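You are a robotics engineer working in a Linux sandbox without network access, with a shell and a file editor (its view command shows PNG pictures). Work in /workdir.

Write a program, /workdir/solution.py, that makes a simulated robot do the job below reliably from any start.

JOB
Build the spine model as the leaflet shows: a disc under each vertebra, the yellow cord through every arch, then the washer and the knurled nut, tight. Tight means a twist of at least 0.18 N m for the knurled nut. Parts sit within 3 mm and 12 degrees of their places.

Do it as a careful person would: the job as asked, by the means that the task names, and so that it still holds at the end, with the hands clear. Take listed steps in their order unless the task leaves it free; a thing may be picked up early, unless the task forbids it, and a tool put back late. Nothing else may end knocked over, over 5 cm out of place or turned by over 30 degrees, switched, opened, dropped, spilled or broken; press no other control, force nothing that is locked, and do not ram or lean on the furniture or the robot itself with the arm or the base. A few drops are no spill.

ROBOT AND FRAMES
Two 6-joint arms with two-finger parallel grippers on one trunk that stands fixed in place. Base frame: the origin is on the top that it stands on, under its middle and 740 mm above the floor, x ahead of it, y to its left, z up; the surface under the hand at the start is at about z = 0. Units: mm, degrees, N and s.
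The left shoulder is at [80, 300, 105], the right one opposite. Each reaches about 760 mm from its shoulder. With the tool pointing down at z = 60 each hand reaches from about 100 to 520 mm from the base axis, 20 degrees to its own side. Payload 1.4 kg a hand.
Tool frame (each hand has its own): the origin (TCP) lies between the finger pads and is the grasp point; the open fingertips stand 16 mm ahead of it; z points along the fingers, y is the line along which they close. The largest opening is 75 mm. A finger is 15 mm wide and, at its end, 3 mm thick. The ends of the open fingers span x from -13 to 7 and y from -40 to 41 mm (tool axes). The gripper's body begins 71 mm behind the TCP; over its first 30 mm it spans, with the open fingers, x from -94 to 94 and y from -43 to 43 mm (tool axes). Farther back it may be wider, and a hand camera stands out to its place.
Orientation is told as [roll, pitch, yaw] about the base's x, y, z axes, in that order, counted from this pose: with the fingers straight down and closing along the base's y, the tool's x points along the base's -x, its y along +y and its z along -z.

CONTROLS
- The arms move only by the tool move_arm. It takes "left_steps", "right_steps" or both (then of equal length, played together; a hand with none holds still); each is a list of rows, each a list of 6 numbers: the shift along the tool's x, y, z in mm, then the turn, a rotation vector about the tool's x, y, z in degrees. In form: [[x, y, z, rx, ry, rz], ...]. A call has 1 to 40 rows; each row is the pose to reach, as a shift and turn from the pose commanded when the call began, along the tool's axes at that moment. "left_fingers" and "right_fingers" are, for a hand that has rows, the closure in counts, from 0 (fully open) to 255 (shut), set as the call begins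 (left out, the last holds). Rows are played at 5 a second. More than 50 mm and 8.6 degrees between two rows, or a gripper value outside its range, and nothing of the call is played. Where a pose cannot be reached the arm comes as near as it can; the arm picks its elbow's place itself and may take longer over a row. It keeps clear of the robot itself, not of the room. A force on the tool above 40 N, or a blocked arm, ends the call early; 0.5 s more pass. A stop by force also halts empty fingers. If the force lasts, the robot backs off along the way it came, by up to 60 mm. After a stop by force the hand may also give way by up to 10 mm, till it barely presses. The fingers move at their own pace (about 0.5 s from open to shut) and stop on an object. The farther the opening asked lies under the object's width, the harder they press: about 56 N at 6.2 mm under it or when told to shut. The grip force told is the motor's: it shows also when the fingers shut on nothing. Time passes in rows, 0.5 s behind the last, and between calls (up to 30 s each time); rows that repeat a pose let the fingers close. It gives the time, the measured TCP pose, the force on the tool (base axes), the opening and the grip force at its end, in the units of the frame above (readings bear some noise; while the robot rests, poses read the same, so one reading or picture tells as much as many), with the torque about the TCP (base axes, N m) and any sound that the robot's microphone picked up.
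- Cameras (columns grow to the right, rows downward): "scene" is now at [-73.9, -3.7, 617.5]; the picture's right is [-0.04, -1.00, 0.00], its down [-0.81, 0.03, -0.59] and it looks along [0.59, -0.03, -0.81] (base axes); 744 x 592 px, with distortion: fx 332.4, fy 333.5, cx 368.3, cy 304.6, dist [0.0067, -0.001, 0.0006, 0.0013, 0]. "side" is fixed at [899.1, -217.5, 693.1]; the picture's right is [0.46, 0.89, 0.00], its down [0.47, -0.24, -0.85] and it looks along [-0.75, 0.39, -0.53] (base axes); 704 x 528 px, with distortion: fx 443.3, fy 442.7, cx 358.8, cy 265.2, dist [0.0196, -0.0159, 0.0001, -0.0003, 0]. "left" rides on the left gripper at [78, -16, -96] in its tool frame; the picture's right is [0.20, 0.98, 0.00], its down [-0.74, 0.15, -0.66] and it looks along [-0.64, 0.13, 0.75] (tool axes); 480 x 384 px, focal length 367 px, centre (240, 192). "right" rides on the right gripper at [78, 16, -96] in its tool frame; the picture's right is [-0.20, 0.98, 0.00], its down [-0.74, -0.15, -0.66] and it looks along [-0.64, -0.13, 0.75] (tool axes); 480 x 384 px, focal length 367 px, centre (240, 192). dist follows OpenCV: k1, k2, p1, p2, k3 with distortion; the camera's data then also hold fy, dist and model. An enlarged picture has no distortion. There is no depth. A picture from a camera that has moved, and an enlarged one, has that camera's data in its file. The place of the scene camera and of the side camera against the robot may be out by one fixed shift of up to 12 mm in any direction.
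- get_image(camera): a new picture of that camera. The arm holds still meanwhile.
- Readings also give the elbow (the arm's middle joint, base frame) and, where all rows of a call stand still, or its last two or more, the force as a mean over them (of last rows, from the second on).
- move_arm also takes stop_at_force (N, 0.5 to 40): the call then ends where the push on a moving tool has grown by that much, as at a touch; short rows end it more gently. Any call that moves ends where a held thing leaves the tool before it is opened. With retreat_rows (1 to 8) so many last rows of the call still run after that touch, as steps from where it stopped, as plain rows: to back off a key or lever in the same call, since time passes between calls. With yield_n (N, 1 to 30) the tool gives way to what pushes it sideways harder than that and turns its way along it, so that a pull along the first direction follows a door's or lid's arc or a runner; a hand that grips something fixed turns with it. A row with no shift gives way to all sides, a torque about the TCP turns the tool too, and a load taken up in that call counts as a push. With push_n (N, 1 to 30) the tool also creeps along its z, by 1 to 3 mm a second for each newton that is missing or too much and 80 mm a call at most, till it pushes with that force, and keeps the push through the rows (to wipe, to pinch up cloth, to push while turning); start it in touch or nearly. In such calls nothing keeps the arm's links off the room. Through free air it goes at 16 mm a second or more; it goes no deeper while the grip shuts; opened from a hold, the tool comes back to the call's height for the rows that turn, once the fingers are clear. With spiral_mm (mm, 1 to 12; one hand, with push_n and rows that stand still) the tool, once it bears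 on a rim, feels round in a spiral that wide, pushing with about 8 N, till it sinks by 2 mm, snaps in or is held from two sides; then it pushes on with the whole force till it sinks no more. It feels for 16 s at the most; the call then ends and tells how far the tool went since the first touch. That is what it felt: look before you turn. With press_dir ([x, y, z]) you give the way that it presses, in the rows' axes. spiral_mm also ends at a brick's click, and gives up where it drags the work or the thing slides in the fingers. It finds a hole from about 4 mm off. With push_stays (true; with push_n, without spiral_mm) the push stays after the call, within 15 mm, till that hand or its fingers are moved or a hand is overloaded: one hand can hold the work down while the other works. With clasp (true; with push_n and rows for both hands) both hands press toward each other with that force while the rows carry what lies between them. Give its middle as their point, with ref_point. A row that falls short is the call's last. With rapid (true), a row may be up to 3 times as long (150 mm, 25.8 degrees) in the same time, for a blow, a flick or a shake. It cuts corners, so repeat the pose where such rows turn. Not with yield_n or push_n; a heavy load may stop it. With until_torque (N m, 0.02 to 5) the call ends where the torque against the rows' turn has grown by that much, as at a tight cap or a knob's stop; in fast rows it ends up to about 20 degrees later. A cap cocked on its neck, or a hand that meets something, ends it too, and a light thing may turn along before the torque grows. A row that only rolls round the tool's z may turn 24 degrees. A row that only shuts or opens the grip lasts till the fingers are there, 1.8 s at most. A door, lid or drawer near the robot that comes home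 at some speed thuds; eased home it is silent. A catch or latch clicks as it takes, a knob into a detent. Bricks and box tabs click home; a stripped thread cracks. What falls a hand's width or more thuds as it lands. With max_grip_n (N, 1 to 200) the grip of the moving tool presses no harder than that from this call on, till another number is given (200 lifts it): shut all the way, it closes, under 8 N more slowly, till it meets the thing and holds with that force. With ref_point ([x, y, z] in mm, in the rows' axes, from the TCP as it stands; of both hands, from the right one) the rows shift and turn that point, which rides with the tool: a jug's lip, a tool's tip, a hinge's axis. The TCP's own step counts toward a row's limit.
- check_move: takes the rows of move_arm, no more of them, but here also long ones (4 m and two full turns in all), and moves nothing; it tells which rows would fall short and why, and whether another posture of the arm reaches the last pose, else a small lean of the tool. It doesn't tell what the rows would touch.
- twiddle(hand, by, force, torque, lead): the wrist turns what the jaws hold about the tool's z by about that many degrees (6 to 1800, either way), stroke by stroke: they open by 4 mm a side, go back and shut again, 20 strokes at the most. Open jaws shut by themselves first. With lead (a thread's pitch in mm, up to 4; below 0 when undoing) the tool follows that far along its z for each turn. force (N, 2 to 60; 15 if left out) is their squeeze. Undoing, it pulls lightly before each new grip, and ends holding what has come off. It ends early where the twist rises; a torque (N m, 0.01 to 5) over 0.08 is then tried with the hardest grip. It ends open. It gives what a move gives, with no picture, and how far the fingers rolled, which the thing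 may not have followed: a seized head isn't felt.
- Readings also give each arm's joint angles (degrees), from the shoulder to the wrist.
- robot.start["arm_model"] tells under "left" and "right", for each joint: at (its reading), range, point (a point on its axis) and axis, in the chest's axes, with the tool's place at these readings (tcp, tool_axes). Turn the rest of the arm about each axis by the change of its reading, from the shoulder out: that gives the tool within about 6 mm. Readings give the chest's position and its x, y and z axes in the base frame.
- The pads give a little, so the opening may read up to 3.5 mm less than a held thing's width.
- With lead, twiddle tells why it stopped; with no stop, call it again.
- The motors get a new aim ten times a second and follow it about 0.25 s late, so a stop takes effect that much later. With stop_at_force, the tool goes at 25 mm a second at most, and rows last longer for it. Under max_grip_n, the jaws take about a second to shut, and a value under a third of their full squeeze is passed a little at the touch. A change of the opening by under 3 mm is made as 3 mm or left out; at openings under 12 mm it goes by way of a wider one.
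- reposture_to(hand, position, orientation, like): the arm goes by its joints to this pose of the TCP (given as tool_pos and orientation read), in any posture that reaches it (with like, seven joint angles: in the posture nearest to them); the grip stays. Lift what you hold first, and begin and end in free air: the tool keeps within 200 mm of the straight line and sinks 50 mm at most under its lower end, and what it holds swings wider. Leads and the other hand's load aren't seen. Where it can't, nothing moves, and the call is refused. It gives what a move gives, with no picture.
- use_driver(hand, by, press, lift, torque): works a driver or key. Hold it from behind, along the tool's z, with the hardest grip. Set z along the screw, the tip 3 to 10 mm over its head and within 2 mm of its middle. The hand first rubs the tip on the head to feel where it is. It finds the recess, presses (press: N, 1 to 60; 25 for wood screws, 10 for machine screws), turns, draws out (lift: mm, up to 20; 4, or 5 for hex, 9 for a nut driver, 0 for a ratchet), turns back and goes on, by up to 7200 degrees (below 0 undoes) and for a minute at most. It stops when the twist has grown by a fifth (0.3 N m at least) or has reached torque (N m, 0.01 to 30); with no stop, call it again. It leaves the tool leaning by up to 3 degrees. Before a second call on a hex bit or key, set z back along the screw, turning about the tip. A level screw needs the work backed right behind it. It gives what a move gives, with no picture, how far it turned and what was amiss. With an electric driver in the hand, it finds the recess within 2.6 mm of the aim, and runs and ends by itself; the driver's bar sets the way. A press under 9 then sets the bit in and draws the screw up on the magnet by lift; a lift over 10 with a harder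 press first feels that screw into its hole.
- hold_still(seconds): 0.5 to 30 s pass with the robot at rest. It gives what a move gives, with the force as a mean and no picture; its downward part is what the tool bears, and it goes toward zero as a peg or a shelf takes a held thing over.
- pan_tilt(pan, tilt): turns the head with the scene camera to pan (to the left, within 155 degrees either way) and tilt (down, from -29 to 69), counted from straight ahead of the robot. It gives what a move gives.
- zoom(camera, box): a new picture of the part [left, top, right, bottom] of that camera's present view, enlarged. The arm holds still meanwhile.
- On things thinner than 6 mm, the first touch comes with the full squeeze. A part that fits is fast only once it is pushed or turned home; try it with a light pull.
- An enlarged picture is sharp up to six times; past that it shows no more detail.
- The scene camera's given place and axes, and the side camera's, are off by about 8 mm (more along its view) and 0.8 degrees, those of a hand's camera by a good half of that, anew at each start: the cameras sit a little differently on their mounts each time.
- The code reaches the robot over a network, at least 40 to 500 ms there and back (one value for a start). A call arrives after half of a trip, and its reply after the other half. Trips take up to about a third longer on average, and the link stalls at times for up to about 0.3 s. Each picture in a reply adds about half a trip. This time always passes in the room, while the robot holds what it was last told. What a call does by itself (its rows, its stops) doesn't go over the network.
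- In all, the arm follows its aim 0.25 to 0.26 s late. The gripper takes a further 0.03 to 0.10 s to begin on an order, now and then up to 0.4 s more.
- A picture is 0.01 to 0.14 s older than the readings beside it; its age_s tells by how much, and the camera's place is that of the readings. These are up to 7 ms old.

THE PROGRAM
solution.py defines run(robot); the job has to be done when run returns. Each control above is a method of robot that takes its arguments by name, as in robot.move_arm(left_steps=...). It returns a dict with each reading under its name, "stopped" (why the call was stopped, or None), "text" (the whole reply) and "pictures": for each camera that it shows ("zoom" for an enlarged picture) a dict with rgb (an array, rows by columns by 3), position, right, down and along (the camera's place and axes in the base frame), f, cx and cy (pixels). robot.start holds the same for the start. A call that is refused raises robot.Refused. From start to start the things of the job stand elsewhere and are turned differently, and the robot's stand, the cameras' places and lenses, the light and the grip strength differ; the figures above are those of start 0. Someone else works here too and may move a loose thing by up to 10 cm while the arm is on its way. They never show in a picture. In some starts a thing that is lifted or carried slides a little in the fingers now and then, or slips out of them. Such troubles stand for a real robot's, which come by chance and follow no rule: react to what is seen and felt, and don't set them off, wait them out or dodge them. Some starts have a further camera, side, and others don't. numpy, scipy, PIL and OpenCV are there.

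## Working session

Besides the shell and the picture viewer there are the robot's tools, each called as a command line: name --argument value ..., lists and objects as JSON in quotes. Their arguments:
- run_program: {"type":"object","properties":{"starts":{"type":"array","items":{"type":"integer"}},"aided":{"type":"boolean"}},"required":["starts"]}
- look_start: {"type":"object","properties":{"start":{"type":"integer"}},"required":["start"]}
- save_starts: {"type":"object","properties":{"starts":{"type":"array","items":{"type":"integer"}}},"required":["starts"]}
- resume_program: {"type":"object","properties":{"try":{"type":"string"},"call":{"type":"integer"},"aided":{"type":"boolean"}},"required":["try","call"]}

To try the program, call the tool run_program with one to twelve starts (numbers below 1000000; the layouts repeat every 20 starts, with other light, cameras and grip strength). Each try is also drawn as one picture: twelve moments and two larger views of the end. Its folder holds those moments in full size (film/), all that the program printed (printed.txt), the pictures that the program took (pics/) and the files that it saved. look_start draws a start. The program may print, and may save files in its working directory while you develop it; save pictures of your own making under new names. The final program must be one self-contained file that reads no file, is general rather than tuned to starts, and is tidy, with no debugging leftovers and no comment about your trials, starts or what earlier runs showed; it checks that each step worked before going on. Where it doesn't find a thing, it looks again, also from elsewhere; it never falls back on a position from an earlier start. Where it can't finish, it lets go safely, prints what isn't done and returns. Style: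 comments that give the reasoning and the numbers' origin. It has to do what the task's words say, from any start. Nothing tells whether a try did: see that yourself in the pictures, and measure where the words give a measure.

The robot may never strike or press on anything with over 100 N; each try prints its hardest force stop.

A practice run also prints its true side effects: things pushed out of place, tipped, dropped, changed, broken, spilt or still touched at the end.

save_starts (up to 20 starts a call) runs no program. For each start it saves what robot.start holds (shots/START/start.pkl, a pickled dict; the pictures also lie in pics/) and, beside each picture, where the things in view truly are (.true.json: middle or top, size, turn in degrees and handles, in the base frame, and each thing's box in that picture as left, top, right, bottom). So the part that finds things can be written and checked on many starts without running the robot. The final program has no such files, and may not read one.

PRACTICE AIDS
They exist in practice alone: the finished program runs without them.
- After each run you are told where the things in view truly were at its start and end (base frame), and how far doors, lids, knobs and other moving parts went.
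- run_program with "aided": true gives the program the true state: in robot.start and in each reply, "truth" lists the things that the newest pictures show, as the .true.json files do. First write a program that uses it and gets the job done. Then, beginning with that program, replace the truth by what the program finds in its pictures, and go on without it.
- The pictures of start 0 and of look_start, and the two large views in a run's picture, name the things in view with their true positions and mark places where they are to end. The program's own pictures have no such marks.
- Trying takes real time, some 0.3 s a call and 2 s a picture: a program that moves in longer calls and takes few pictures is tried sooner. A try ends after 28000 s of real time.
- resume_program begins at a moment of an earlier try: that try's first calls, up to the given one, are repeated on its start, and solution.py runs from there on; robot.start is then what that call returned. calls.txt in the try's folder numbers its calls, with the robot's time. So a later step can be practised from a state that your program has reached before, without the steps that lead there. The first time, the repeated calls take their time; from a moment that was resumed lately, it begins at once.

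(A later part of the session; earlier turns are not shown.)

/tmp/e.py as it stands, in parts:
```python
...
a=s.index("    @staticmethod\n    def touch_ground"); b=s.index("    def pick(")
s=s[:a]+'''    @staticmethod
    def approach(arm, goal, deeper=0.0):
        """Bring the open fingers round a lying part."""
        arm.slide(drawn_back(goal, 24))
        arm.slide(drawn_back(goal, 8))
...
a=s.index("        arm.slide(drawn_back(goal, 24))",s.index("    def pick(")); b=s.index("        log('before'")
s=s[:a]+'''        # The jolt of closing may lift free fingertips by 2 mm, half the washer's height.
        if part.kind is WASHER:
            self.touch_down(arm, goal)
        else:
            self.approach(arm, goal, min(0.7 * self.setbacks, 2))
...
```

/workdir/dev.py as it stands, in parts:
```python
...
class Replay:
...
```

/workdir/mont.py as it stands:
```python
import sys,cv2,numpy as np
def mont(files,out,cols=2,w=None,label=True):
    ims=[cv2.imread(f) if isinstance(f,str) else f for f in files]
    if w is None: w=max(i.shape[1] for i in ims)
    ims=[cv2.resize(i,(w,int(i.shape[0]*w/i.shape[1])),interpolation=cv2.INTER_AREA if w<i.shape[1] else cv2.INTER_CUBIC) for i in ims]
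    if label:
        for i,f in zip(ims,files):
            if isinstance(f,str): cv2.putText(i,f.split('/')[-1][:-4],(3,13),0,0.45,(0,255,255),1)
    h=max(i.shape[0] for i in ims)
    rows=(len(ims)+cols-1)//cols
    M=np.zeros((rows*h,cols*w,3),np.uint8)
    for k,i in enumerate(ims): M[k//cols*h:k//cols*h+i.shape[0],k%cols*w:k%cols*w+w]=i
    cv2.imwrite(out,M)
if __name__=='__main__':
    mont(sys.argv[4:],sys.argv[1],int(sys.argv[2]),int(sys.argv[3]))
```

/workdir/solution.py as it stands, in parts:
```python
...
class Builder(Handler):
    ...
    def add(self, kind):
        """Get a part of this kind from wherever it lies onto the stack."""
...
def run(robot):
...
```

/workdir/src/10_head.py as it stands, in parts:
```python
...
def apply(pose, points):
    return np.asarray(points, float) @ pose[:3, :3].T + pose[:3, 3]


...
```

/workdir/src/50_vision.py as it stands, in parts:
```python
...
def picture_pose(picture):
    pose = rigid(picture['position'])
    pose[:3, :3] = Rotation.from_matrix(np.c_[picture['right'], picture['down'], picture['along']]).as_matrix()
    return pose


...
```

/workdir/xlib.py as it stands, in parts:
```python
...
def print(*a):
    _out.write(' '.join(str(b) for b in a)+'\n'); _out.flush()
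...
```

```bash
cd /workdir && cat > lint.py <<'E'
import ast,builtins,re,collections
src=open('solution.py').read(); tree=ast.parse(src)
top=set(dir(builtins))
for n in tree.body:
    for m in ast.walk(n) if not isinstance(n,(ast.FunctionDef,ast.ClassDef)) else [n]:
        if isinstance(m,ast.Name) and isinstance(m.ctx,ast.Store): top.add(m.id)
        elif isinstance(m,(ast.FunctionDef,ast.ClassDef)): top.add(m.name)
        elif isinstance(m,ast.alias): top.add(m.asname or m.name)
def funcs(n):
    for c in n.body:
        if isinstance(c,ast.FunctionDef): yield c
        elif isinstance(c,ast.ClassDef): yield from funcs(c)
for f in funcs(tree):
    st=set(); ld=set(); args=set()
    for m in ast.walk(f):
        if isinstance(m,ast.Name): (st if isinstance(m.ctx,ast.Store) else ld).add(m.id)
        elif isinstance(m,ast.arg): args.add(m.arg)
        elif isinstance(m,ast.FunctionDef) and m is not f: st.add(m.name)
        elif isinstance(m,ast.ExceptHandler) and m.name: st.add(m.name)
    u=(st|args)-ld-{'_','self'}; d=ld-st-args-top
    if u or d: print(f.name,f.lineno,'unused',u,'undefined',d)
words=collections.Counter(re.findall(r'\w+',src))
for m in ast.walk(tree):
    name=m.name if isinstance(m,(ast.FunctionDef,ast.ClassDef)) else m.id if isinstance(m,ast.Name) and isinstance(m.ctx,ast.Store) else m.attr if isinstance(m,ast.Attribute) and isinstance(m.ctx,ast.Store) else None
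    if name and words[name]<2: print('once',name)
stores={m.attr for m in ast.walk(tree) if isinstance(m,ast.Attribute) and isinstance(m.ctx,ast.Store)}
loads={m.attr for m in ast.walk(tree) if isinstance(m,ast.Attribute) and isinstance(m.ctx,ast.Load)}
print('attrs never read',stores-loads)
E
python3 lint.py; grep -nE "#.*\b(start|starts|run|runs|trial|try|tries|layout|earlier)\b" solution.py; grep -nE '""".*\b(starts|trial|layout|earlier)\b' solution.py
```

```text
attrs never read set()
272:        # A row's turn is told from the call's start, so a call must stay well under 180 degrees.
485:# flared edge's x and its thickness. Its other edge runs straight, at FINGER_EDGE.
1577:        # Until it has worked the grip counts as failed, so that a second try comes from elsewhere.
1724:                # With no other grip left, those that failed deserve another try.
2063:            # While the nut should run freely the grip is light, so that it slips if the nut seats early.
691:    """A view in which only that is light which an earlier one from the same place does not show."""
```

```bash
cd /workdir && python3 - <<'E'
import dev, importlib, solution, time
t=time.time()
r=dev.Replay('045_start135')
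try: solution.run(r)
except dev.End as e: print('End',e)
print(r.i,len(r.calls),time.time()-t)
E
```

```text
Done: all parts are on the rod, and the nut took a twist of 0.34 N m.
577 578 47.76711678504944
```

```bash
cd /workdir && cp solution.py final_046.py && cp -r src src_046 && md5sum solution.py
```

```text
6f35beac4a1b2f89a67d82545760ed61  solution.py
```

run_program --starts '[144,146,147,148,149,150,153,154,156,157,158,160]'

```text
start 144: the program ran to its end; ended at 1240 s after 635 calls; force stops 0; side effects: none; picture: runs/046_start144/film.png
truly, at the start (base frame, mm): spine stand middle [266.0, 10.0, 129.0], turned 97.0 degrees; spinal disc middle [258.0, 130.0, 14.0], turned 72.0 degrees; purple vertebra middle [456.0, -201.0, 22.0], turned -79.0 degrees; spinal disc middle [375.0, 265.0, 14.0], turned 116.0 degrees; blue vertebra middle [418.0, 129.0, 22.0], turned -99.0 degrees; spinal disc middle [454.0, 248.0, 14.0], turned -89.0 degrees; green vertebra middle [247.0, -144.0, 21.0], turned 90.0 degrees; spinal disc middle [255.0, -228.0, 14.0], turned -89.0 degrees; orange vertebra middle [274.0, 260.0, 22.0], turned 1.0 degrees; spinal disc middle [345.0, -224.0, 14.0], turned -89.0 degrees; red vertebra middle [405.0, -116.0, 22.0], turned -95.0 degrees; thick washer middle [477.0, 84.0, 12.0], turned -89.0 degrees; knurled nut middle [507.0, -43.0, 18.0], turned -146.0 degrees; muscle stimulator middle [341.0, -357.0, 59.0], turned 1.0 degrees; green lead middle [472.0, -444.0, 13.0]; electrotherapy board middle [472.0, -446.0, 5.0], turned 1.0 degrees
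truly, at the end (base frame, mm): spine stand middle [267.0, 9.0, 129.0], turned 98.0 degrees; spinal disc middle [279.0, 11.0, 107.0], turned 115.0 degrees; purple vertebra middle [253.0, 7.0, 91.0], turned 98.0 degrees; spinal disc middle [279.0, 10.0, 169.0], turned 128.0 degrees; blue vertebra middle [253.0, 9.0, 122.0], turned 94.0 degrees; spinal disc middle [279.0, 10.0, 200.0], turned -98.0 degrees; green vertebra middle [253.0, 9.0, 153.0], turned 93.0 degrees; orange vertebra middle [253.0, 9.0, 184.0], turned 93.0 degrees; red vertebra middle [253.0, 9.0, 215.0], turned 93.0 degrees; thick washer middle [279.0, 11.0, 229.0], turned -141.0 degrees; knurled nut middle [279.0, 10.0, 238.0], turned -172.0 degrees; yellow plug middle [244.0, -477.0, 17.0], turned 91.0 degrees; black plug middle [244.0, -508.0, 17.0], turned 94.0 degrees; green plug middle [243.0, -446.0, 17.0], turned 91.0 degrees; red plug middle [244.0, -539.0, 17.0], turned 91.0 degrees; blue plug middle [245.0, -570.0, 17.0], turned 93.0 degrees
Setback: the left arm stopped: stopped in row 4 (left hand): the held thing left the tool; the commanded pose is now the measured one.
Setback: the left arm stopped: stopped in row 1 (left hand): the held thing left the tool; the commanded pose is now the measured one.
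Done: all parts are on the rod, and the nut took a twist of 0.31 N m.

start 146: the program ran to its end; ended at 1237 s after 582 calls; force stops 0; side effects: none; picture: runs/046_start146/film.png
truly, at the start (base frame, mm): spine stand middle [345.0, 2.0, 129.0], turned -89.0 degrees; spinal disc middle [312.0, 121.0, 14.0], turned 40.0 degrees; purple vertebra middle [459.0, -205.0, 22.0], turned -79.0 degrees; spinal disc middle [391.0, 268.0, 14.0], turned 24.0 degrees; blue vertebra middle [416.0, 125.0, 22.0], turned -99.0 degrees; spinal disc middle [545.0, 266.0, 4.0], turned 7.0 degrees; green vertebra middle [298.0, -138.0, 22.0], turned -84.0 degrees; spinal disc middle [269.0, -229.0, 14.0], turned -90.0 degrees; orange vertebra middle [290.0, 210.0, 22.0], turned -97.0 degrees; spinal disc middle [344.0, -265.0, 14.0], turned -61.0 degrees; red vertebra middle [407.0, -121.0, 22.0], turned -95.0 degrees; thick washer middle [472.0, 203.0, 12.0], turned -80.0 degrees; knurled nut middle [513.0, -110.0, 18.0], turned 23.0 degrees; muscle stimulator middle [360.0, -366.0, 59.0], turned 2.0 degrees; electrotherapy board middle [493.0, -453.0, 5.0], turned 2.0 degrees; blue shorts middle [554.0, 444.0, 33.0], its own corners (two of the hem, then the upper outer ends) [[605.0, 437.0, 1.0], [595.0, 556.0, 1.0], [487.0, 566.0, 5.0], [465.0, 416.0, 3.0]], the middle of its top edge [533.0, 522.0, 1.0], 19% lying open
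truly, at the end (base frame, mm): spine stand middle [344.0, 3.0, 129.0], turned -90.0 degrees; spinal disc middle [332.0, 3.0, 107.0], turned 39.0 degrees; purple vertebra middle [358.0, 3.0, 91.0], turned -91.0 degrees; spinal disc middle [332.0, 3.0, 138.0], turned -7.0 degrees; blue vertebra middle [358.0, 3.0, 122.0], turned -89.0 degrees; spinal disc middle [332.0, 3.0, 200.0], turned -64.0 degrees; green vertebra middle [359.0, 2.0, 153.0], turned -90.0 degrees; spinal disc middle [332.0, 3.0, 76.0], turned -44.0 degrees; orange vertebra middle [359.0, 2.0, 184.0], turned -90.0 degrees; spinal disc middle [332.0, 3.0, 169.0], turned 41.0 degrees; red vertebra middle [358.0, 2.0, 215.0], turned -91.0 degrees; thick washer middle [332.0, 2.0, 229.0], turned -140.0 degrees; knurled nut middle [332.0, 3.0, 238.0], turned -43.0 degrees; yellow plug middle [265.0, -488.0, 17.0], turned 92.0 degrees; black plug middle [265.0, -519.0, 17.0], turned 95.0 degrees; green plug middle [264.0, -457.0, 17.0], turned 92.0 degrees
Done: all parts are on the rod, and the nut took a twist of 0.32 N m.

start 147: the program ran to its end; ended at 1071 s after 586 calls; force stops 0; side effects: none; picture: runs/046_start147/film.png
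truly, at the start (base frame, mm): spine stand middle [323.0, 6.0, 129.0], turned -89.0 degrees; spinal disc middle [264.0, 125.0, 14.0], turned -89.0 degrees; purple vertebra middle [436.0, -202.0, 22.0], turned -79.0 degrees; spinal disc middle [367.0, 232.0, 14.0], turned -89.0 degrees; blue vertebra middle [395.0, 128.0, 22.0], turned -99.0 degrees; spinal disc middle [496.0, 272.0, 11.0], turned 47.0 degrees; green vertebra middle [275.0, -134.0, 22.0], turned -84.0 degrees; spinal disc middle [247.0, -261.0, 14.0], turned 175.0 degrees; orange vertebra middle [268.0, 214.0, 22.0], turned -97.0 degrees; spinal disc middle [326.0, -255.0, 14.0], turned 58.0 degrees; red vertebra middle [385.0, -117.0, 22.0], turned -95.0 degrees; thick washer middle [485.0, 199.0, 12.0], turned 174.0 degrees; knurled nut middle [467.0, 0.0, 18.0], turned 130.0 degrees; muscle stimulator middle [327.0, -372.0, 59.0], turned 1.0 degrees; green lead middle [459.0, -456.0, 13.0]; blue shorts middle [522.0, 438.0, 33.0], its own corners (two of the hem, then the upper outer ends) [[573.0, 431.0, 1.0], [564.0, 550.0, 1.0], [455.0, 560.0, 5.0], [433.0, 410.0, 3.0]], the middle of its top edge [502.0, 516.0, 1.0], 19% lying open
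truly, at the end (base frame, mm): spine stand middle [323.0, 6.0, 129.0], turned -89.0 degrees; spinal disc middle [311.0, 6.0, 76.0], turned -64.0 degrees; purple vertebra middle [337.0, 6.0, 91.0], turned -91.0 degrees; spinal disc middle [312.0, 7.0, 107.0], turned -107.0 degrees; blue vertebra middle [338.0, 6.0, 122.0], turned -90.0 degrees; spinal disc middle [311.0, 6.0, 200.0], turned -31.0 degrees; green vertebra middle [338.0, 6.0, 153.0], turned -90.0 degrees; spinal disc middle [311.0, 6.0, 138.0], turned -102.0 degrees; orange vertebra middle [338.0, 6.0, 184.0], turned -89.0 degrees; spinal disc middle [311.0, 6.0, 169.0], turned 130.0 degrees; red vertebra middle [337.0, 7.0, 215.0], turned -89.0 degrees; thick washer middle [311.0, 6.0, 229.0], turned 134.0 degrees; knurled nut middle [311.0, 6.0, 238.0], turned 47.0 degrees; yellow plug middle [231.0, -493.0, 17.0], turned 92.0 degrees; green plug middle [230.0, -462.0, 17.0], turned 92.0 degrees; black plug middle [232.0, -524.0, 17.0], turned 95.0 degrees
Setback: the orange vertebra is not where it was.
Done: all parts are on the rod, and the nut took a twist of 0.32 N m.

start 148: the program ran to its end; ended at 1240 s after 605 calls; force stops 0; side effects: none; picture: runs/046_start148/film.png
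truly, at the start (base frame, mm): spine stand middle [348.0, 6.0, 129.0], turned -87.0 degrees; spinal disc middle [262.0, 105.0, 14.0], turned -2.0 degrees; purple vertebra middle [469.0, -198.0, 22.0], turned -77.0 degrees; spinal disc middle [386.0, 247.0, 14.0], turned 90.0 degrees; blue vertebra middle [415.0, 131.0, 22.0], turned -97.0 degrees; spinal disc middle [458.0, 244.0, 14.0], turned 170.0 degrees; green vertebra middle [305.0, -136.0, 22.0], turned -82.0 degrees; spinal disc middle [269.0, -234.0, 14.0], turned -87.0 degrees; orange vertebra middle [283.0, 221.0, 22.0], turned 25.0 degrees; spinal disc middle [359.0, -226.0, 14.0], turned -87.0 degrees; red vertebra middle [414.0, -115.0, 22.0], turned -93.0 degrees; thick washer middle [495.0, 158.0, 12.0], turned -22.0 degrees; knurled nut middle [484.0, 44.0, 18.0], turned 128.0 degrees; muscle stimulator middle [356.0, -352.0, 59.0], turned 2.0 degrees; green lead middle [488.0, -436.0, 13.0]; electrotherapy board middle [488.0, -438.0, 5.0], turned 2.0 degrees
truly, at the end (base frame, mm): spine stand middle [348.0, 7.0, 129.0], turned -87.0 degrees; spinal disc middle [336.0, 7.0, 107.0], turned 16.0 degrees; purple vertebra middle [362.0, 7.0, 91.0], turned -88.0 degrees; spinal disc middle [336.0, 6.0, 169.0], turned 74.0 degrees; blue vertebra middle [363.0, 7.0, 122.0], turned -86.0 degrees; spinal disc middle [336.0, 7.0, 200.0], turned 140.0 degrees; green vertebra middle [362.0, 8.0, 153.0], turned -87.0 degrees; spinal disc middle [336.0, 6.0, 76.0], turned -32.0 degrees; orange vertebra middle [362.0, 7.0, 184.0], turned -88.0 degrees; spinal disc middle [337.0, 7.0, 138.0], turned -58.0 degrees; red vertebra middle [363.0, 6.0, 215.0], turned -89.0 degrees; thick washer middle [336.0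, 5.0, 229.0], turned -82.0 degrees; knurled nut middle [336.0, 6.0, 238.0], turned 42.0 degrees; yellow plug middle [261.0, -474.0, 17.0], turned 92.0 degrees; black plug middle [262.0, -505.0, 17.0], turned 97.0 degrees; green plug middle [260.0, -443.0, 17.0], turned 92.0 degrees
Setback: the right arm stopped: stopped in row 6 (right hand): the held thing left the tool; the commanded pose is now the measured one.
Setback: the left arm stopped: stopped in row 8 (left hand): the held thing left the tool; the commanded pose is now the measured one.
Done: all parts are on the rod, and the nut took a twist of 0.32 N m.

start 149: the program ran to its end; ended at 1171 s after 647 calls; force stops 0; side effects: none; picture: runs/046_start149/film.png
truly, at the start (base frame, mm): spine stand middle [317.0, -2.0, 129.0], turned -86.0 degrees; spinal disc middle [261.0, 96.0, 14.0], turned 180.0 degrees; purple vertebra middle [441.0, -204.0, 22.0], turned -76.0 degrees; spinal disc middle [345.0, 269.0, 14.0], turned 85.0 degrees; blue vertebra middle [383.0, 123.0, 22.0], turned -96.0 degrees; spinal disc middle [544.0, 287.0, 4.0], turned 119.0 degrees; green vertebra middle [277.0, -145.0, 22.0], turned -81.0 degrees; spinal disc middle [242.0, -243.0, 14.0], turned -86.0 degrees; orange vertebra middle [254.0, 265.0, 22.0], turned 1.0 degrees; spinal disc middle [316.0, -251.0, 14.0], turned -103.0 degrees; red vertebra middle [386.0, -122.0, 22.0], turned -92.0 degrees; thick washer middle [445.0, 82.0, 12.0], turned -86.0 degrees; knurled nut middle [453.0, 21.0, 18.0], turned -61.0 degrees; muscle stimulator middle [337.0, -365.0, 59.0], turned 3.0 degrees; green lead middle [472.0, -446.0, 13.0]; electrotherapy board middle [472.0, -448.0, 5.0], turned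 3.0 degrees
truly, at the end (base frame, mm): spine stand middle [318.0, -1.0, 129.0], turned -87.0 degrees; spinal disc middle [306.0, -1.0, 138.0], turned -149.0 degrees; purple vertebra middle [332.0, 2.0, 91.0], turned -83.0 degrees; spinal disc middle [305.0, -2.0, 107.0], turned 41.0 degrees; blue vertebra middle [332.0, -1.0, 122.0], turned -89.0 degrees; spinal disc middle [306.0, -2.0, 200.0], turned 65.0 degrees; green vertebra middle [333.0, -1.0, 153.0], turned -88.0 degrees; spinal disc middle [306.0, -2.0, 76.0], turned -10.0 degrees; orange vertebra middle [333.0, -1.0, 184.0], turned -89.0 degrees; spinal disc middle [306.0, -2.0, 169.0], turned -38.0 degrees; red vertebra middle [333.0, -2.0, 215.0], turned -89.0 degrees; thick washer middle [306.0, -2.0, 229.0], turned -148.0 degrees; knurled nut middle [306.0, -2.0, 238.0], turned -165.0 degrees; yellow plug middle [245.0, -489.0, 17.0], turned 93.0 degrees; black plug middle [246.0, -520.0, 17.0], turned 97.0 degrees; green plug middle [243.0, -458.0, 17.0], turned 93.0 degrees
Done: all parts are on the rod, and the nut took a twist of 0.30 N m.

start 150: the program ran to its end; ended at 1104 s after 616 calls; force stops 0; side effects: none; picture: runs/046_start150/film.png
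truly, at the start (base frame, mm): spine stand middle [330.0, -18.0, 129.0], turned -93.0 degrees; spinal disc middle [291.0, 115.0, 14.0], turned -76.0 degrees; purple vertebra middle [427.0, -234.0, 22.0], turned -83.0 degrees; spinal disc middle [393.0, 222.0, 14.0], turned -131.0 degrees; blue vertebra middle [412.0, 98.0, 22.0], turned -103.0 degrees; spinal disc middle [488.0, 207.0, 14.0], turned -158.0 degrees; green vertebra middle [272.0, -154.0, 22.0], turned -88.0 degrees; spinal disc middle [252.0, -250.0, 14.0], turned -161.0 degrees; orange vertebra middle [259.0, 249.0, 24.0], turned 173.0 degrees; spinal disc middle [328.0, -286.0, 14.0], turned -70.0 degrees; red vertebra middle [383.0, -146.0, 22.0], turned -99.0 degrees; thick washer middle [554.0, 217.0, 2.0], turned 56.0 degrees; knurled nut middle [487.0, -77.0, 18.0], turned -70.0 degrees; muscle stimulator middle [302.0, -382.0, 59.0], turned -3.0 degrees; suction unit middle [562.0, -397.0, 59.0], turned -3.0 degrees; green lead middle [427.0, -477.0, 13.0]
truly, at the end (base frame, mm): spine stand middle [331.0, -18.0, 129.0], turned -93.0 degrees; spinal disc middle [319.0, -17.0, 107.0], turned -80.0 degrees; purple vertebra middle [345.0, -17.0, 91.0], turned -91.0 degrees; spinal disc middle [319.0, -18.0, 138.0], turned 173.0 degrees; blue vertebra middle [344.0, -20.0, 122.0], turned -97.0 degrees; spinal disc middle [318.0, -16.0, 168.0], turned 173.0 degrees; green vertebra middle [346.0, -17.0, 153.0], turned -91.0 degrees; spinal disc middle [318.0, -18.0, 76.0], turned -94.0 degrees; orange vertebra middle [345.0, -18.0, 184.0], turned -94.0 degrees; spinal disc middle [319.0, -17.0, 199.0], turned 26.0 degrees; red vertebra middle [346.0, -19.0, 215.0], turned -94.0 degrees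; thick washer middle [554.0, 217.0, 2.0], turned 56.0 degrees; knurled nut middle [487.0, -77.0, 18.0], turned -70.0 degrees; muscle stimulator middle [302.0, -382.0, 59.0], turned -3.0 degrees; green plug middle [199.0, -464.0, 17.0], turned 87.0 degrees; yellow plug middle [197.0, -495.0, 17.0], turned 87.0 degrees
Setback: no washer is to be seen.
Setback: no washer is to be seen.
Setback: no washer is to be seen.
Setback: no washer is to be seen.
Setback: no washer is to be seen.
Setback: no washer is to be seen.
Setback: no washer is to be seen.
Not done: no washer is to be seen. Still to go on: washer, nut; the nut is not tight.

start 153: the program ran to its end; ended at 1279 s after 622 calls; force stops 0; side effects: none; picture: runs/046_start153/film.png
truly, at the start (base frame, mm): spine stand middle [345.0, 12.0, 129.0], turned -89.0 degrees; spinal disc middle [270.0, 113.0, 14.0], turned -82.0 degrees; purple vertebra middle [458.0, -196.0, 22.0], turned -79.0 degrees; spinal disc middle [367.0, 285.0, 13.0], turned 69.0 degrees; blue vertebra middle [417.0, 134.0, 22.0], turned -99.0 degrees; spinal disc middle [624.0, 286.0, 4.0], turned 112.0 degrees; green vertebra middle [297.0, -128.0, 22.0], turned -84.0 degrees; spinal disc middle [286.0, -225.0, 14.0], turned -21.0 degrees; orange vertebra middle [269.0, 253.0, 22.0], turned -147.0 degrees; spinal disc middle [361.0, -256.0, 14.0], turned 76.0 degrees; red vertebra middle [407.0, -112.0, 22.0], turned -95.0 degrees; thick washer middle [477.0, 89.0, 12.0], turned -89.0 degrees; knurled nut middle [500.0, -60.0, 18.0], turned 157.0 degrees; muscle stimulator middle [344.0, -353.0, 59.0], turned 1.0 degrees; electrotherapy board middle [476.0, -441.0, 5.0], turned 1.0 degrees; yellow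 lead middle [476.0, -470.0, 13.0]
truly, at the end (base frame, mm): spine stand middle [344.0, 11.0, 129.0], turned -91.0 degrees; spinal disc middle [332.0, 11.0, 107.0], turned -64.0 degrees; purple vertebra middle [358.0, 10.0, 91.0], turned -93.0 degrees; spinal disc middle [331.0, 11.0, 138.0], turned 53.0 degrees; blue vertebra middle [358.0, 11.0, 122.0], turned -92.0 degrees; spinal disc middle [332.0, 11.0, 200.0], turned 71.0 degrees; green vertebra middle [358.0, 8.0, 153.0], turned -97.0 degrees; spinal disc middle [332.0, 11.0, 76.0], turned 29.0 degrees; orange vertebra middle [359.0, 10.0, 184.0], turned -91.0 degrees; spinal disc middle [331.0, 11.0, 169.0], turned 95.0 degrees; red vertebra middle [358.0, 9.0, 215.0], turned -93.0 degrees; thick washer middle [332.0, 11.0, 229.0], turned -139.0 degrees; knurled nut middle [332.0, 11.0, 238.0], turned 69.0 degrees; black plug middle [248.0, -505.0, 17.0], turned 95.0 degrees; yellow plug middle [248.0, -474.0, 17.0], turned 91.0 degrees; red plug middle [249.0, -536.0, 17.0], turned 92.0 degrees
Setback: the right arm stopped: stopped in row 6 (right hand): the held thing left the tool; the commanded pose is now the measured one.
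Done: all parts are on the rod, and the nut took a twist of 0.35 N m.

start 154: the program ran to its end; ended at 1056 s after 565 calls; force stops 0; side effects: none; picture: runs/046_start154/film.png
truly, at the start (base frame, mm): spine stand middle [316.0, 11.0, 129.0], turned -90.0 degrees; spinal disc middle [265.0, 157.0, 14.0], turned 108.0 degrees; purple vertebra middle [425.0, -199.0, 22.0], turned -80.0 degrees; spinal disc middle [354.0, 272.0, 14.0], turned -48.0 degrees; blue vertebra middle [390.0, 132.0, 22.0], turned -100.0 degrees; spinal disc middle [448.0, 249.0, 14.0], turned -122.0 degrees; green vertebra middle [265.0, -128.0, 22.0], turned -85.0 degrees; spinal disc middle [219.0, -236.0, 14.0], turned 170.0 degrees; orange vertebra middle [246.0, 298.0, 17.0], turned -54.0 degrees; spinal disc middle [313.0, -221.0, 14.0], turned -90.0 degrees; red vertebra middle [375.0, -114.0, 22.0], turned -96.0 degrees; thick washer middle [496.0, 283.0, 2.0], turned 77.0 degrees; knurled nut middle [474.0, 12.0, 18.0], turned -23.0 degrees; muscle stimulator middle [308.0, -354.0, 59.0], turned 0.0 degrees; green lead middle [438.0, -442.0, 13.0]; electrotherapy board middle [438.0, -444.0, 5.0], turned 0.0 degrees
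truly, at the end (base frame, mm): spine stand middle [316.0, 11.0, 129.0], turned -90.0 degrees; spinal disc middle [304.0, 12.0, 138.0], turned 73.0 degrees; purple vertebra middle [331.0, 12.0, 91.0], turned -90.0 degrees; spinal disc middle [304.0, 11.0, 168.0], turned -109.0 degrees; blue vertebra middle [330.0, 11.0, 122.0], turned -89.0 degrees; spinal disc middle [305.0, 12.0, 199.0], turned -153.0 degrees; green vertebra middle [331.0, 11.0, 153.0], turned -90.0 degrees; spinal disc middle [304.0, 11.0, 76.0], turned -114.0 degrees; orange vertebra middle [331.0, 12.0, 184.0], turned -89.0 degrees; spinal disc middle [303.0, 11.0, 107.0], turned -50.0 degrees; red vertebra middle [331.0, 11.0, 215.0], turned -91.0 degrees; thick washer middle [304.0, 12.0, 228.0], turned -85.0 degrees; knurled nut middle [474.0, 12.0, 18.0], turned -23.0 degrees; yellow plug middle [209.0, -473.0, 17.0], turned 90.0 degrees; black plug middle [209.0, -503.0, 17.0], turned 94.0 degrees; green plug middle [209.0, -442.0, 17.0], turned 90.0 degrees
Setback: the left arm stopped: stopped in row 6 (left hand): the held thing left the tool; the commanded pose is now the measured one.
Setback: the washer is not where it was.
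Setback: the washer is not where it was.
Setback: the left arm cannot reach along its way.
Setback: no washer is to be seen.
Setback: no washer is to be seen.
Setback: no washer is to be seen.
Not done: no washer is to be seen. Still to go on: washer, nut; the nut is not tight.

start 156: the program ran to its end; ended at 1265 s after 628 calls; force stops 0; side effects: none; picture: runs/046_start156/film.png
truly, at the start (base frame, mm): spine stand middle [353.0, -27.0, 129.0], turned -94.0 degrees; spinal disc middle [283.0, 90.0, 14.0], turned 156.0 degrees; purple vertebra middle [448.0, -244.0, 22.0], turned -84.0 degrees; spinal disc middle [416.0, 195.0, 14.0], turned -94.0 degrees; blue vertebra middle [435.0, 88.0, 22.0], turned -104.0 degrees; spinal disc middle [499.0, 198.0, 14.0], turned -160.0 degrees; green vertebra middle [293.0, -163.0, 22.0], turned -89.0 degrees; spinal disc middle [270.0, -283.0, 14.0], turned 177.0 degrees; orange vertebra middle [317.0, 185.0, 22.0], turned -102.0 degrees; spinal disc middle [335.0, -258.0, 14.0], turned -94.0 degrees; red vertebra middle [404.0, -155.0, 22.0], turned -100.0 degrees; thick washer middle [582.0, 203.0, 2.0], turned -99.0 degrees; knurled nut middle [477.0, -68.0, 18.0], turned 76.0 degrees; muscle stimulator middle [318.0, -375.0, 59.0], turned -4.0 degrees; suction unit middle [577.0, -395.0, 59.0], turned -4.0 degrees; electrotherapy board middle [441.0, -475.0, 5.0], turned -4.0 degrees
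truly, at the end (base frame, mm): spine stand middle [354.0, -27.0, 129.0], turned -94.0 degrees; spinal disc middle [342.0, -25.0, 76.0], turned 155.0 degrees; purple vertebra middle [368.0, -28.0, 91.0], turned -96.0 degrees; spinal disc middle [341.0, -26.0, 107.0], turned -114.0 degrees; blue vertebra middle [367.0, -27.0, 122.0], turned -94.0 degrees; spinal disc middle [342.0, -26.0, 138.0], turned -173.0 degrees; green vertebra middle [368.0, -28.0, 153.0], turned -95.0 degrees; spinal disc middle [341.0, -26.0, 200.0], turned -135.0 degrees; orange vertebra middle [368.0, -29.0, 184.0], turned -95.0 degrees; spinal disc middle [341.0, -26.0, 169.0], turned -42.0 degrees; red vertebra middle [368.0, -29.0, 215.0], turned -96.0 degrees; thick washer middle [341.0, -26.0, 229.0], turned -116.0 degrees; knurled nut middle [342.0, -26.0, 238.0], turned -90.0 degrees; muscle stimulator middle [318.0, -375.0, 59.0], turned -4.0 degrees; yellow lead middle [438.0, -504.0, 13.0]; black lead middle [436.0, -534.0, 13.0]
Setback: the disc is not where it was.
Done: all parts are on the rod, and the nut took a twist of 0.36 N m.

start 157: the program ran to its end; ended at 1128 s after 616 calls; force stops 0; side effects: none; picture: runs/046_start157/film.png
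truly, at the start (base frame, mm): spine stand middle [310.0, 46.0, 129.0], turned -83.0 degrees; spinal disc middle [246.0, 191.0, 14.0], turned 142.0 degrees; purple vertebra middle [443.0, -150.0, 22.0], turned -73.0 degrees; spinal disc middle [331.0, 276.0, 14.0], turned -83.0 degrees; blue vertebra middle [369.0, 175.0, 22.0], turned -93.0 degrees; spinal disc middle [429.0, 310.0, 14.0], turned 53.0 degrees; green vertebra middle [251.0, -108.0, 22.0], turned 87.0 degrees; spinal disc middle [246.0, -198.0, 14.0], turned -83.0 degrees; orange vertebra middle [205.0, 300.0, 24.0], turned -129.0 degrees; spinal disc middle [335.0, -184.0, 14.0], turned -83.0 degrees; red vertebra middle [383.0, -70.0, 22.0], turned -89.0 degrees; thick washer middle [433.0, 137.0, 12.0], turned -83.0 degrees; knurled nut middle [481.0, -62.0, 18.0], turned -119.0 degrees; muscle stimulator middle [346.0, -317.0, 59.0], turned 7.0 degrees; green lead middle [485.0, -389.0, 13.0]; electrotherapy board middle [485.0, -391.0, 5.0], turned 7.0 degrees
truly, at the end (base frame, mm): spine stand middle [295.0, 46.0, 129.0], turned -99.0 degrees; spinal disc middle [282.0, 48.0, 76.0], turned 89.0 degrees; purple vertebra middle [309.0, 46.0, 91.0], turned -94.0 degrees; spinal disc middle [282.0, 48.0, 107.0], turned -162.0 degrees; blue vertebra middle [308.0, 46.0, 122.0], turned -96.0 degrees; spinal disc middle [282.0, 49.0, 200.0], turned 7.0 degrees; green vertebra middle [308.0, 44.0, 153.0], turned -100.0 degrees; spinal disc middle [282.0, 48.0, 169.0], turned -37.0 degrees; orange vertebra middle [308.0, 43.0, 184.0], turned -101.0 degrees; spinal disc middle [282.0, 48.0, 138.0], turned -70.0 degrees; red vertebra middle [308.0, 43.0, 215.0], turned -101.0 degrees; thick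 washer middle [282.0, 49.0, 229.0], turned -148.0 degrees; knurled nut middle [283.0, 48.0, 238.0], turned -176.0 degrees; black plug middle [265.0, -477.0, 17.0], turned 101.0 degrees; red plug middle [269.0, -508.0, 17.0], turned 97.0 degrees; yellow plug middle [262.0, -447.0, 17.0], turned 97.0 degrees
Done: all parts are on the rod, and the nut took a twist of 0.31 N m.

start 158: the program ran to its end; ended at 1107 s after 596 calls; force stops 0; side effects: none; picture: runs/046_start158/film.png
truly, at the start (base frame, mm): spine stand middle [360.0, 63.0, 129.0], turned -97.0 degrees; spinal disc middle [317.0, 188.0, 14.0], turned -97.0 degrees; purple vertebra middle [469.0, -185.0, 22.0], turned 172.0 degrees; spinal disc middle [434.0, 281.0, 14.0], turned -97.0 degrees; blue vertebra middle [448.0, 174.0, 22.0], turned -107.0 degrees; spinal disc middle [532.0, 289.0, 14.0], turned 36.0 degrees; green vertebra middle [294.0, -70.0, 22.0], turned -92.0 degrees; spinal disc middle [242.0, -160.0, 14.0], turned -97.0 degrees; orange vertebra middle [331.0, 292.0, 22.0], turned -104.0 degrees; spinal disc middle [313.0, -162.0, 14.0], turned 92.0 degrees; red vertebra middle [405.0, -68.0, 22.0], turned -103.0 degrees; thick washer middle [501.0, 122.0, 12.0], turned -97.0 degrees; knurled nut middle [487.0, 41.0, 18.0], turned 177.0 degrees; muscle stimulator middle [312.0, -299.0, 59.0], turned -6.0 degrees; green lead middle [431.0, -401.0, 13.0]; electrotherapy board middle [430.0, -403.0, 5.0], turned -7.0 degrees
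truly, at the end (base frame, mm): spine stand middle [360.0, 63.0, 129.0], turned -97.0 degrees; spinal disc middle [349.0, 64.0, 107.0], turned -113.0 degrees; purple vertebra middle [376.0, 63.0, 91.0], turned -94.0 degrees; spinal disc middle [348.0, 65.0, 169.0], turned -134.0 degrees; blue vertebra middle [374.0, 59.0, 122.0], turned -101.0 degrees; spinal disc middle [348.0, 64.0, 200.0], turned -15.0 degrees; green vertebra middle [374.0, 61.0, 153.0], turned -98.0 degrees; spinal disc middle [349.0, 64.0, 76.0], turned -55.0 degrees; orange vertebra middle [375.0, 59.0, 184.0], turned -100.0 degrees; spinal disc middle [349.0, 64.0, 138.0], turned 165.0 degrees; red vertebra middle [375.0, 60.0, 215.0], turned -98.0 degrees; thick washer middle [349.0, 64.0, 229.0], turned -85.0 degrees; knurled nut middle [349.0, 64.0, 238.0], turned 142.0 degrees; blue plug middle [189.0, -499.0, 17.0], turned 86.0 degrees; red plug middle [193.0, -468.0, 17.0], turned 84.0 degrees; black plug middle [196.0, -437.0, 17.0], turned 87.0 degrees
Setback: the disc is not where it was.
Setback: the left arm stopped: stopped in row 6 (left hand): the held thing left the tool; the commanded pose is now the measured one.
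Done: all parts are on the rod, and the nut took a twist of 0.35 N m.

start 160: the program ran to its end; ended at 1633 s after 780 calls; force stops 0; side effects: none; picture: runs/046_start160/film.png
truly, at the start (base frame, mm): spine stand middle [293.0, 81.0, 129.0], turned -85.0 degrees; spinal disc middle [226.0, 195.0, 14.0], turned -85.0 degrees; purple vertebra middle [418.0, -161.0, 22.0], turned 91.0 degrees; spinal disc middle [321.0, 309.0, 14.0], turned -85.0 degrees; blue vertebra middle [357.0, 207.0, 22.0], turned -95.0 degrees; spinal disc middle [529.0, 340.0, 4.0], turned -108.0 degrees; green vertebra middle [256.0, -63.0, 22.0], turned -80.0 degrees; spinal disc middle [223.0, -161.0, 14.0], turned -85.0 degrees; orange vertebra middle [225.0, 284.0, 22.0], turned -93.0 degrees; spinal disc middle [316.0, -186.0, 14.0], turned -105.0 degrees; red vertebra middle [364.0, -38.0, 22.0], turned -91.0 degrees; thick washer middle [445.0, 237.0, 12.0], turned 64.0 degrees; knurled nut middle [425.0, 100.0, 18.0], turned -105.0 degrees; muscle stimulator middle [318.0, -301.0, 59.0], turned 4.0 degrees; green lead middle [453.0, -380.0, 13.0]; electrotherapy board middle [453.0, -383.0, 5.0], turned 4.0 degrees
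truly, at the end (base frame, mm): spine stand middle [280.0, 72.0, 129.0], turned -101.0 degrees; spinal disc middle [269.0, 74.0, 76.0], turned -165.0 degrees; purple vertebra middle [294.0, 71.0, 91.0], turned -98.0 degrees; spinal disc middle [268.0, 75.0, 138.0], turned -120.0 degrees; blue vertebra middle [294.0, 67.0, 122.0], turned -106.0 degrees; spinal disc middle [268.0, 75.0, 200.0], turned -101.0 degrees; green vertebra middle [294.0, 70.0, 153.0], turned -100.0 degrees; spinal disc middle [268.0, 75.0, 107.0], turned -55.0 degrees; orange vertebra middle [294.0, 70.0, 184.0], turned -101.0 degrees; spinal disc middle [268.0, 75.0, 169.0], turned -37.0 degrees; red vertebra middle [294.0, 70.0, 215.0], turned -100.0 degrees; thick washer middle [268.0, 74.0, 229.0], turned -13.0 degrees; knurled nut middle [269.0, 74.0, 238.0], turned 151.0 degrees; red plug middle [230.0, -488.0, 17.0], turned 94.0 degrees; black plug middle [228.0, -457.0, 17.0], turned 98.0 degrees; blue plug middle [232.0, -518.0, 17.0], turned 96.0 degrees
Setback: the green vertebra is not where it was.
Setback: the disc is not where it was.
Setback: the nut is not to be seen on the rod.
Done: all parts are on the rod, and the nut took a twist of 0.31 N m.
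```

```bash
cd /workdir && md5sum solution.py final_046.py && ls runs/046_start150 && ls runs/046_start150/pics | wc -l && head -30 runs/046_start150/calls.txt | cut -c1-200 && ls runs/046_start150/pics | head -30 && cat runs/046_start150/pics/$(ls runs/046_start150/pics | grep zoom.json | head -1)
```

```text
6f35beac4a1b2f89a67d82545760ed61  solution.py
6f35beac4a1b2f89a67d82545760ed61  final_046.py
calls.txt
film
film.png
pics
printed.txt
solution.py
540
1 0.9 s reposture_to
2 3.8 s move_arm
3 7.1 s move_arm
4 8.1 s reposture_to
5 11.0 s move_arm
6 14.3 s move_arm
7 14.5 s zoom
8 14.8 s zoom
9 15.2 s zoom
10 15.5 s zoom
11 15.8 s zoom
12 16.1 s zoom
13 17.7 s zoom
14 18.7 s zoom
15 35.0 s move_arm
16 35.2 s get_image
17 36.8 s move_arm
18 37.0 s zoom
19 37.3 s zoom
20 39.2 s move_arm
21 39.4 s zoom
22 39.7 s zoom
23 42.5 s move_arm
24 42.8 s get_image
25 46.3 s move_arm
26 46.5 s get_image
27 50.1 s move_arm
28 50.3 s get_image
29 55.3 s move_arm
30 55.5 s get_image
000_left.json
000_left.png
000_right.json
000_right.png
000_scene.json
000_scene.png
000_side.json
000_side.png
009_zoom.json
009_zoom.png
010_zoom.json
010_zoom.png
011_zoom.json
011_zoom.png
012_zoom.json
012_zoom.png
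013_zoom.json
013_zoom.png
014_zoom.json
014_zoom.png
015_zoom.json
015_zoom.png
016_zoom.json
016_zoom.png
019_left.json
019_left.png
021_zoom.json
021_zoom.png
022_zoom.json
022_zoom.png
{"position": [-77.5, 6.3, 613.8], "right": [0.0764, -0.9971, 0.0], "down": [-0.8323, -0.0638, -0.5506], "along": [0.549, 0.0421, -0.8348], "f": 1229.4, "cx": -116.3, "cy": 159.8, "age_s": 0.106}
```

```bash
cd /workdir && cat show.py mont.py | cut -c1-220; tail -150 runs/046_start154/calls.txt | cut -c1-130 | head -70
```

```text
_shown=[]
def show(tag, patch, outline=None, shift=(0, 0), score=0):
    if isinstance(patch, Sighting): patch, outline, shift, score = patch.patch, patch.outline, patch.shift, patch.score
    k = 300 / patch.rgb.shape[0]
    im = patch.rgb[:, :, ::-1].copy(); im[patch.shown == 0, 2] //= 2
    im = cv2.resize(im, (300, 300), interpolation=cv2.INTER_CUBIC if k > 1 else cv2.INTER_AREA)
    if outline is not None:
        for p in (((outline[::(2 if len(outline) > 120 else 1), :2] + shift) * patch.scale + patch.half + .5) * k).astype(int):
            if 0 <= p.min() and p.max() < 300: im[p[1], p[0]] = (0, 255, 255) if im[p[1], p[0]].mean() < 150 else (0, 0, 255)
    cv2.putText(im, '%d %s %.2f (%.1f %.1f)' % (_state['n'], tag, score, *shift), (2, 12), 0, .42, (255, 0, 255), 1)
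    with open(_state.get('shown', 'shown.pkl'), 'ab') as f: _pickle.dump((_state['n'], tag, cv2.imencode('.jpg', im, [cv2.IMWRITE_JPEG_QUALITY, 92])[1]), f)

import io as _io, zlib as _zlib
def _freeze(job):
    class P(_pickle.Pickler):
        def persistent_id(s, o):
            if isinstance(o, type) and globals().get(o.__name__) is o: return ('g', o.__name__)
            if isinstance(o, Kind): return ('k', o.name)
            if o is job.link.robot: return ('r', '')
            if isinstance(o, np.ndarray) and o.size > 20000: return ('n', '')
    f = _io.BytesIO(); P(f).dump(job); return _zlib.compress(f.getvalue())
def _thaw(blob, robot):
    class U(_pickle.Unpickler):
        def persistent_load(s, p):
            return globals()[p[1]] if p[0] == 'g' else next(k for k in ORDER if k.name == p[1]) if p[0] == 'k' else robot if p[0] == 'r' else None
    return U(_io.BytesIO(_zlib.decompress(blob))).load()
import sys,cv2,numpy as np
def mont(files,out,cols=2,w=None,label=True):
    ims=[cv2.imread(f) if isinstance(f,str) else f for f in files]
    if w is None: w=max(i.shape[1] for i in ims)
    ims=[cv2.resize(i,(w,int(i.shape[0]*w/i.shape[1])),interpolation=cv2.INTER_AREA if w<i.shape[1] else cv2.INTER_CUBIC) for i in ims]
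    if label:
        for i,f in zip(ims,files):
            if isinstance(f,str): cv2.putText(i,f.split('/')[-1][:-4],(3,13),0,0.45,(0,255,255),1)
    h=max(i.shape[0] for i in ims)
    rows=(len(ims)+cols-1)//cols
    M=np.zeros((rows*h,cols*w,3),np.uint8)
    for k,i in enumerate(ims): M[k//cols*h:k//cols*h+i.shape[0],k%cols*w:k%cols*w+w]=i
    cv2.imwrite(out,M)
if __name__=='__main__':
    mont(sys.argv[4:],sys.argv[1],int(sys.argv[2]),int(sys.argv[3]))
416 790.4 s move_arm
417 792.0 s move_arm
418 793.1 s move_arm
419 794.9 s move_arm
420 798.0 s move_arm
421 800.0 s move_arm
422 807.7 s move_arm
423 812.2 s move_arm
424 812.6 s zoom
425 814.8 s move_arm
426 815.1 s zoom
427 817.1 s move_arm
428 817.4 s zoom
429 818.0 s zoom
430 820.7 s move_arm
431 821.0 s zoom
432 821.6 s zoom
433 824.1 s move_arm
434 825.9 s move_arm
435 827.6 s move_arm
436 835.7 s move_arm
437 840.2 s move_arm
438 840.5 s zoom
439 841.1 s zoom
440 841.6 s zoom
441 842.1 s zoom
442 842.6 s zoom
443 843.1 s zoom
444 847.4 s move_arm
445 848.4 s move_arm
446 848.8 s zoom
447 849.3 s zoom
448 849.8 s zoom
449 850.3 s zoom
450 850.8 s zoom
451 851.4 s zoom
452 859.4 s move_arm
453 859.7 s get_image
454 863.1 s move_arm
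455 863.5 s get_image
456 868.8 s move_arm
457 869.1 s get_image
458 872.1 s move_arm
459 872.4 s get_image
460 875.3 s move_arm
461 875.6 s get_image
462 879.5 s move_arm
463 879.9 s get_image
464 883.5 s move_arm
465 883.8 s get_image
466 886.8 s move_arm
467 887.2 s get_image
468 891.8 s move_arm
469 895.8 s move_arm
470 896.2 s zoom
471 896.7 s zoom
472 897.2 s zoom
473 897.7 s zoom
474 898.2 s zoom
475 898.8 s zoom
476 901.9 s move_arm
477 903.0 s move_arm
478 903.3 s zoom
479 903.8 s zoom
480 904.3 s zoom
481 904.9 s zoom
482 905.4 s zoom
483 905.9 s zoom
484 912.8 s move_arm
485 913.2 s get_image
```

```bash
cd /workdir && cat > pv.py <<'E'
from dev import *
def load_pics(run):
    out=[]
    for f in sorted(glob.glob(f'/workdir/runs/{run}/pics/*.png')):
        if '_side' in f: continue
        d=json.load(open(f[:-4]+'.json')); d['file']=f; out.append(d)
    return out
def px(d,p):
    s=apply(np.linalg.inv(picture_pose(d)),p); return np.array([d['cx'],d['cy']])+d['f']*s[:2]/s[2], s[2]
def crops(run,p,half=45,most=12,lo=0,hi=9999):
    ims=[]
    for d in load_pics(run):
        n=int(d['file'].split('/')[-1][:3])
        if not lo<=n<=hi or 'f' not in d: continue
        at,z=px(d,p)
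        if z<30: continue
        im=cv2.imread(d['file'])
        if not (0<at[0]<im.shape[1] and 0<at[1]<im.shape[0]): continue
        k=d['f']/z*2*half/300
        c=cv2.warpAffine(im,np.array([[k,0,at[0]-150*k],[0,k,at[1]-150*k]]),(300,300),flags=cv2.WARP_INVERSE_MAP|cv2.INTER_CUBIC)
        cv2.putText(c,d['file'].split('/')[-1],(3,15),0,.5,(255,0,255),1); ims.append(c)
        if len(ims)>=most: break
    return ims
E
python3 - <<'E'
from pv import *
ims=crops('046_start150',[554,217,2],most=4)+crops('046_start150',[554,217,2],most=6,lo=350)+crops('046_start156',[582,203,2],most=2,lo=5)+crops('046_start154',[496,283,2],most=3,lo=5)
mont(ims,'/tmp/a.png',5,300)
E
```

```text
(no output)
```

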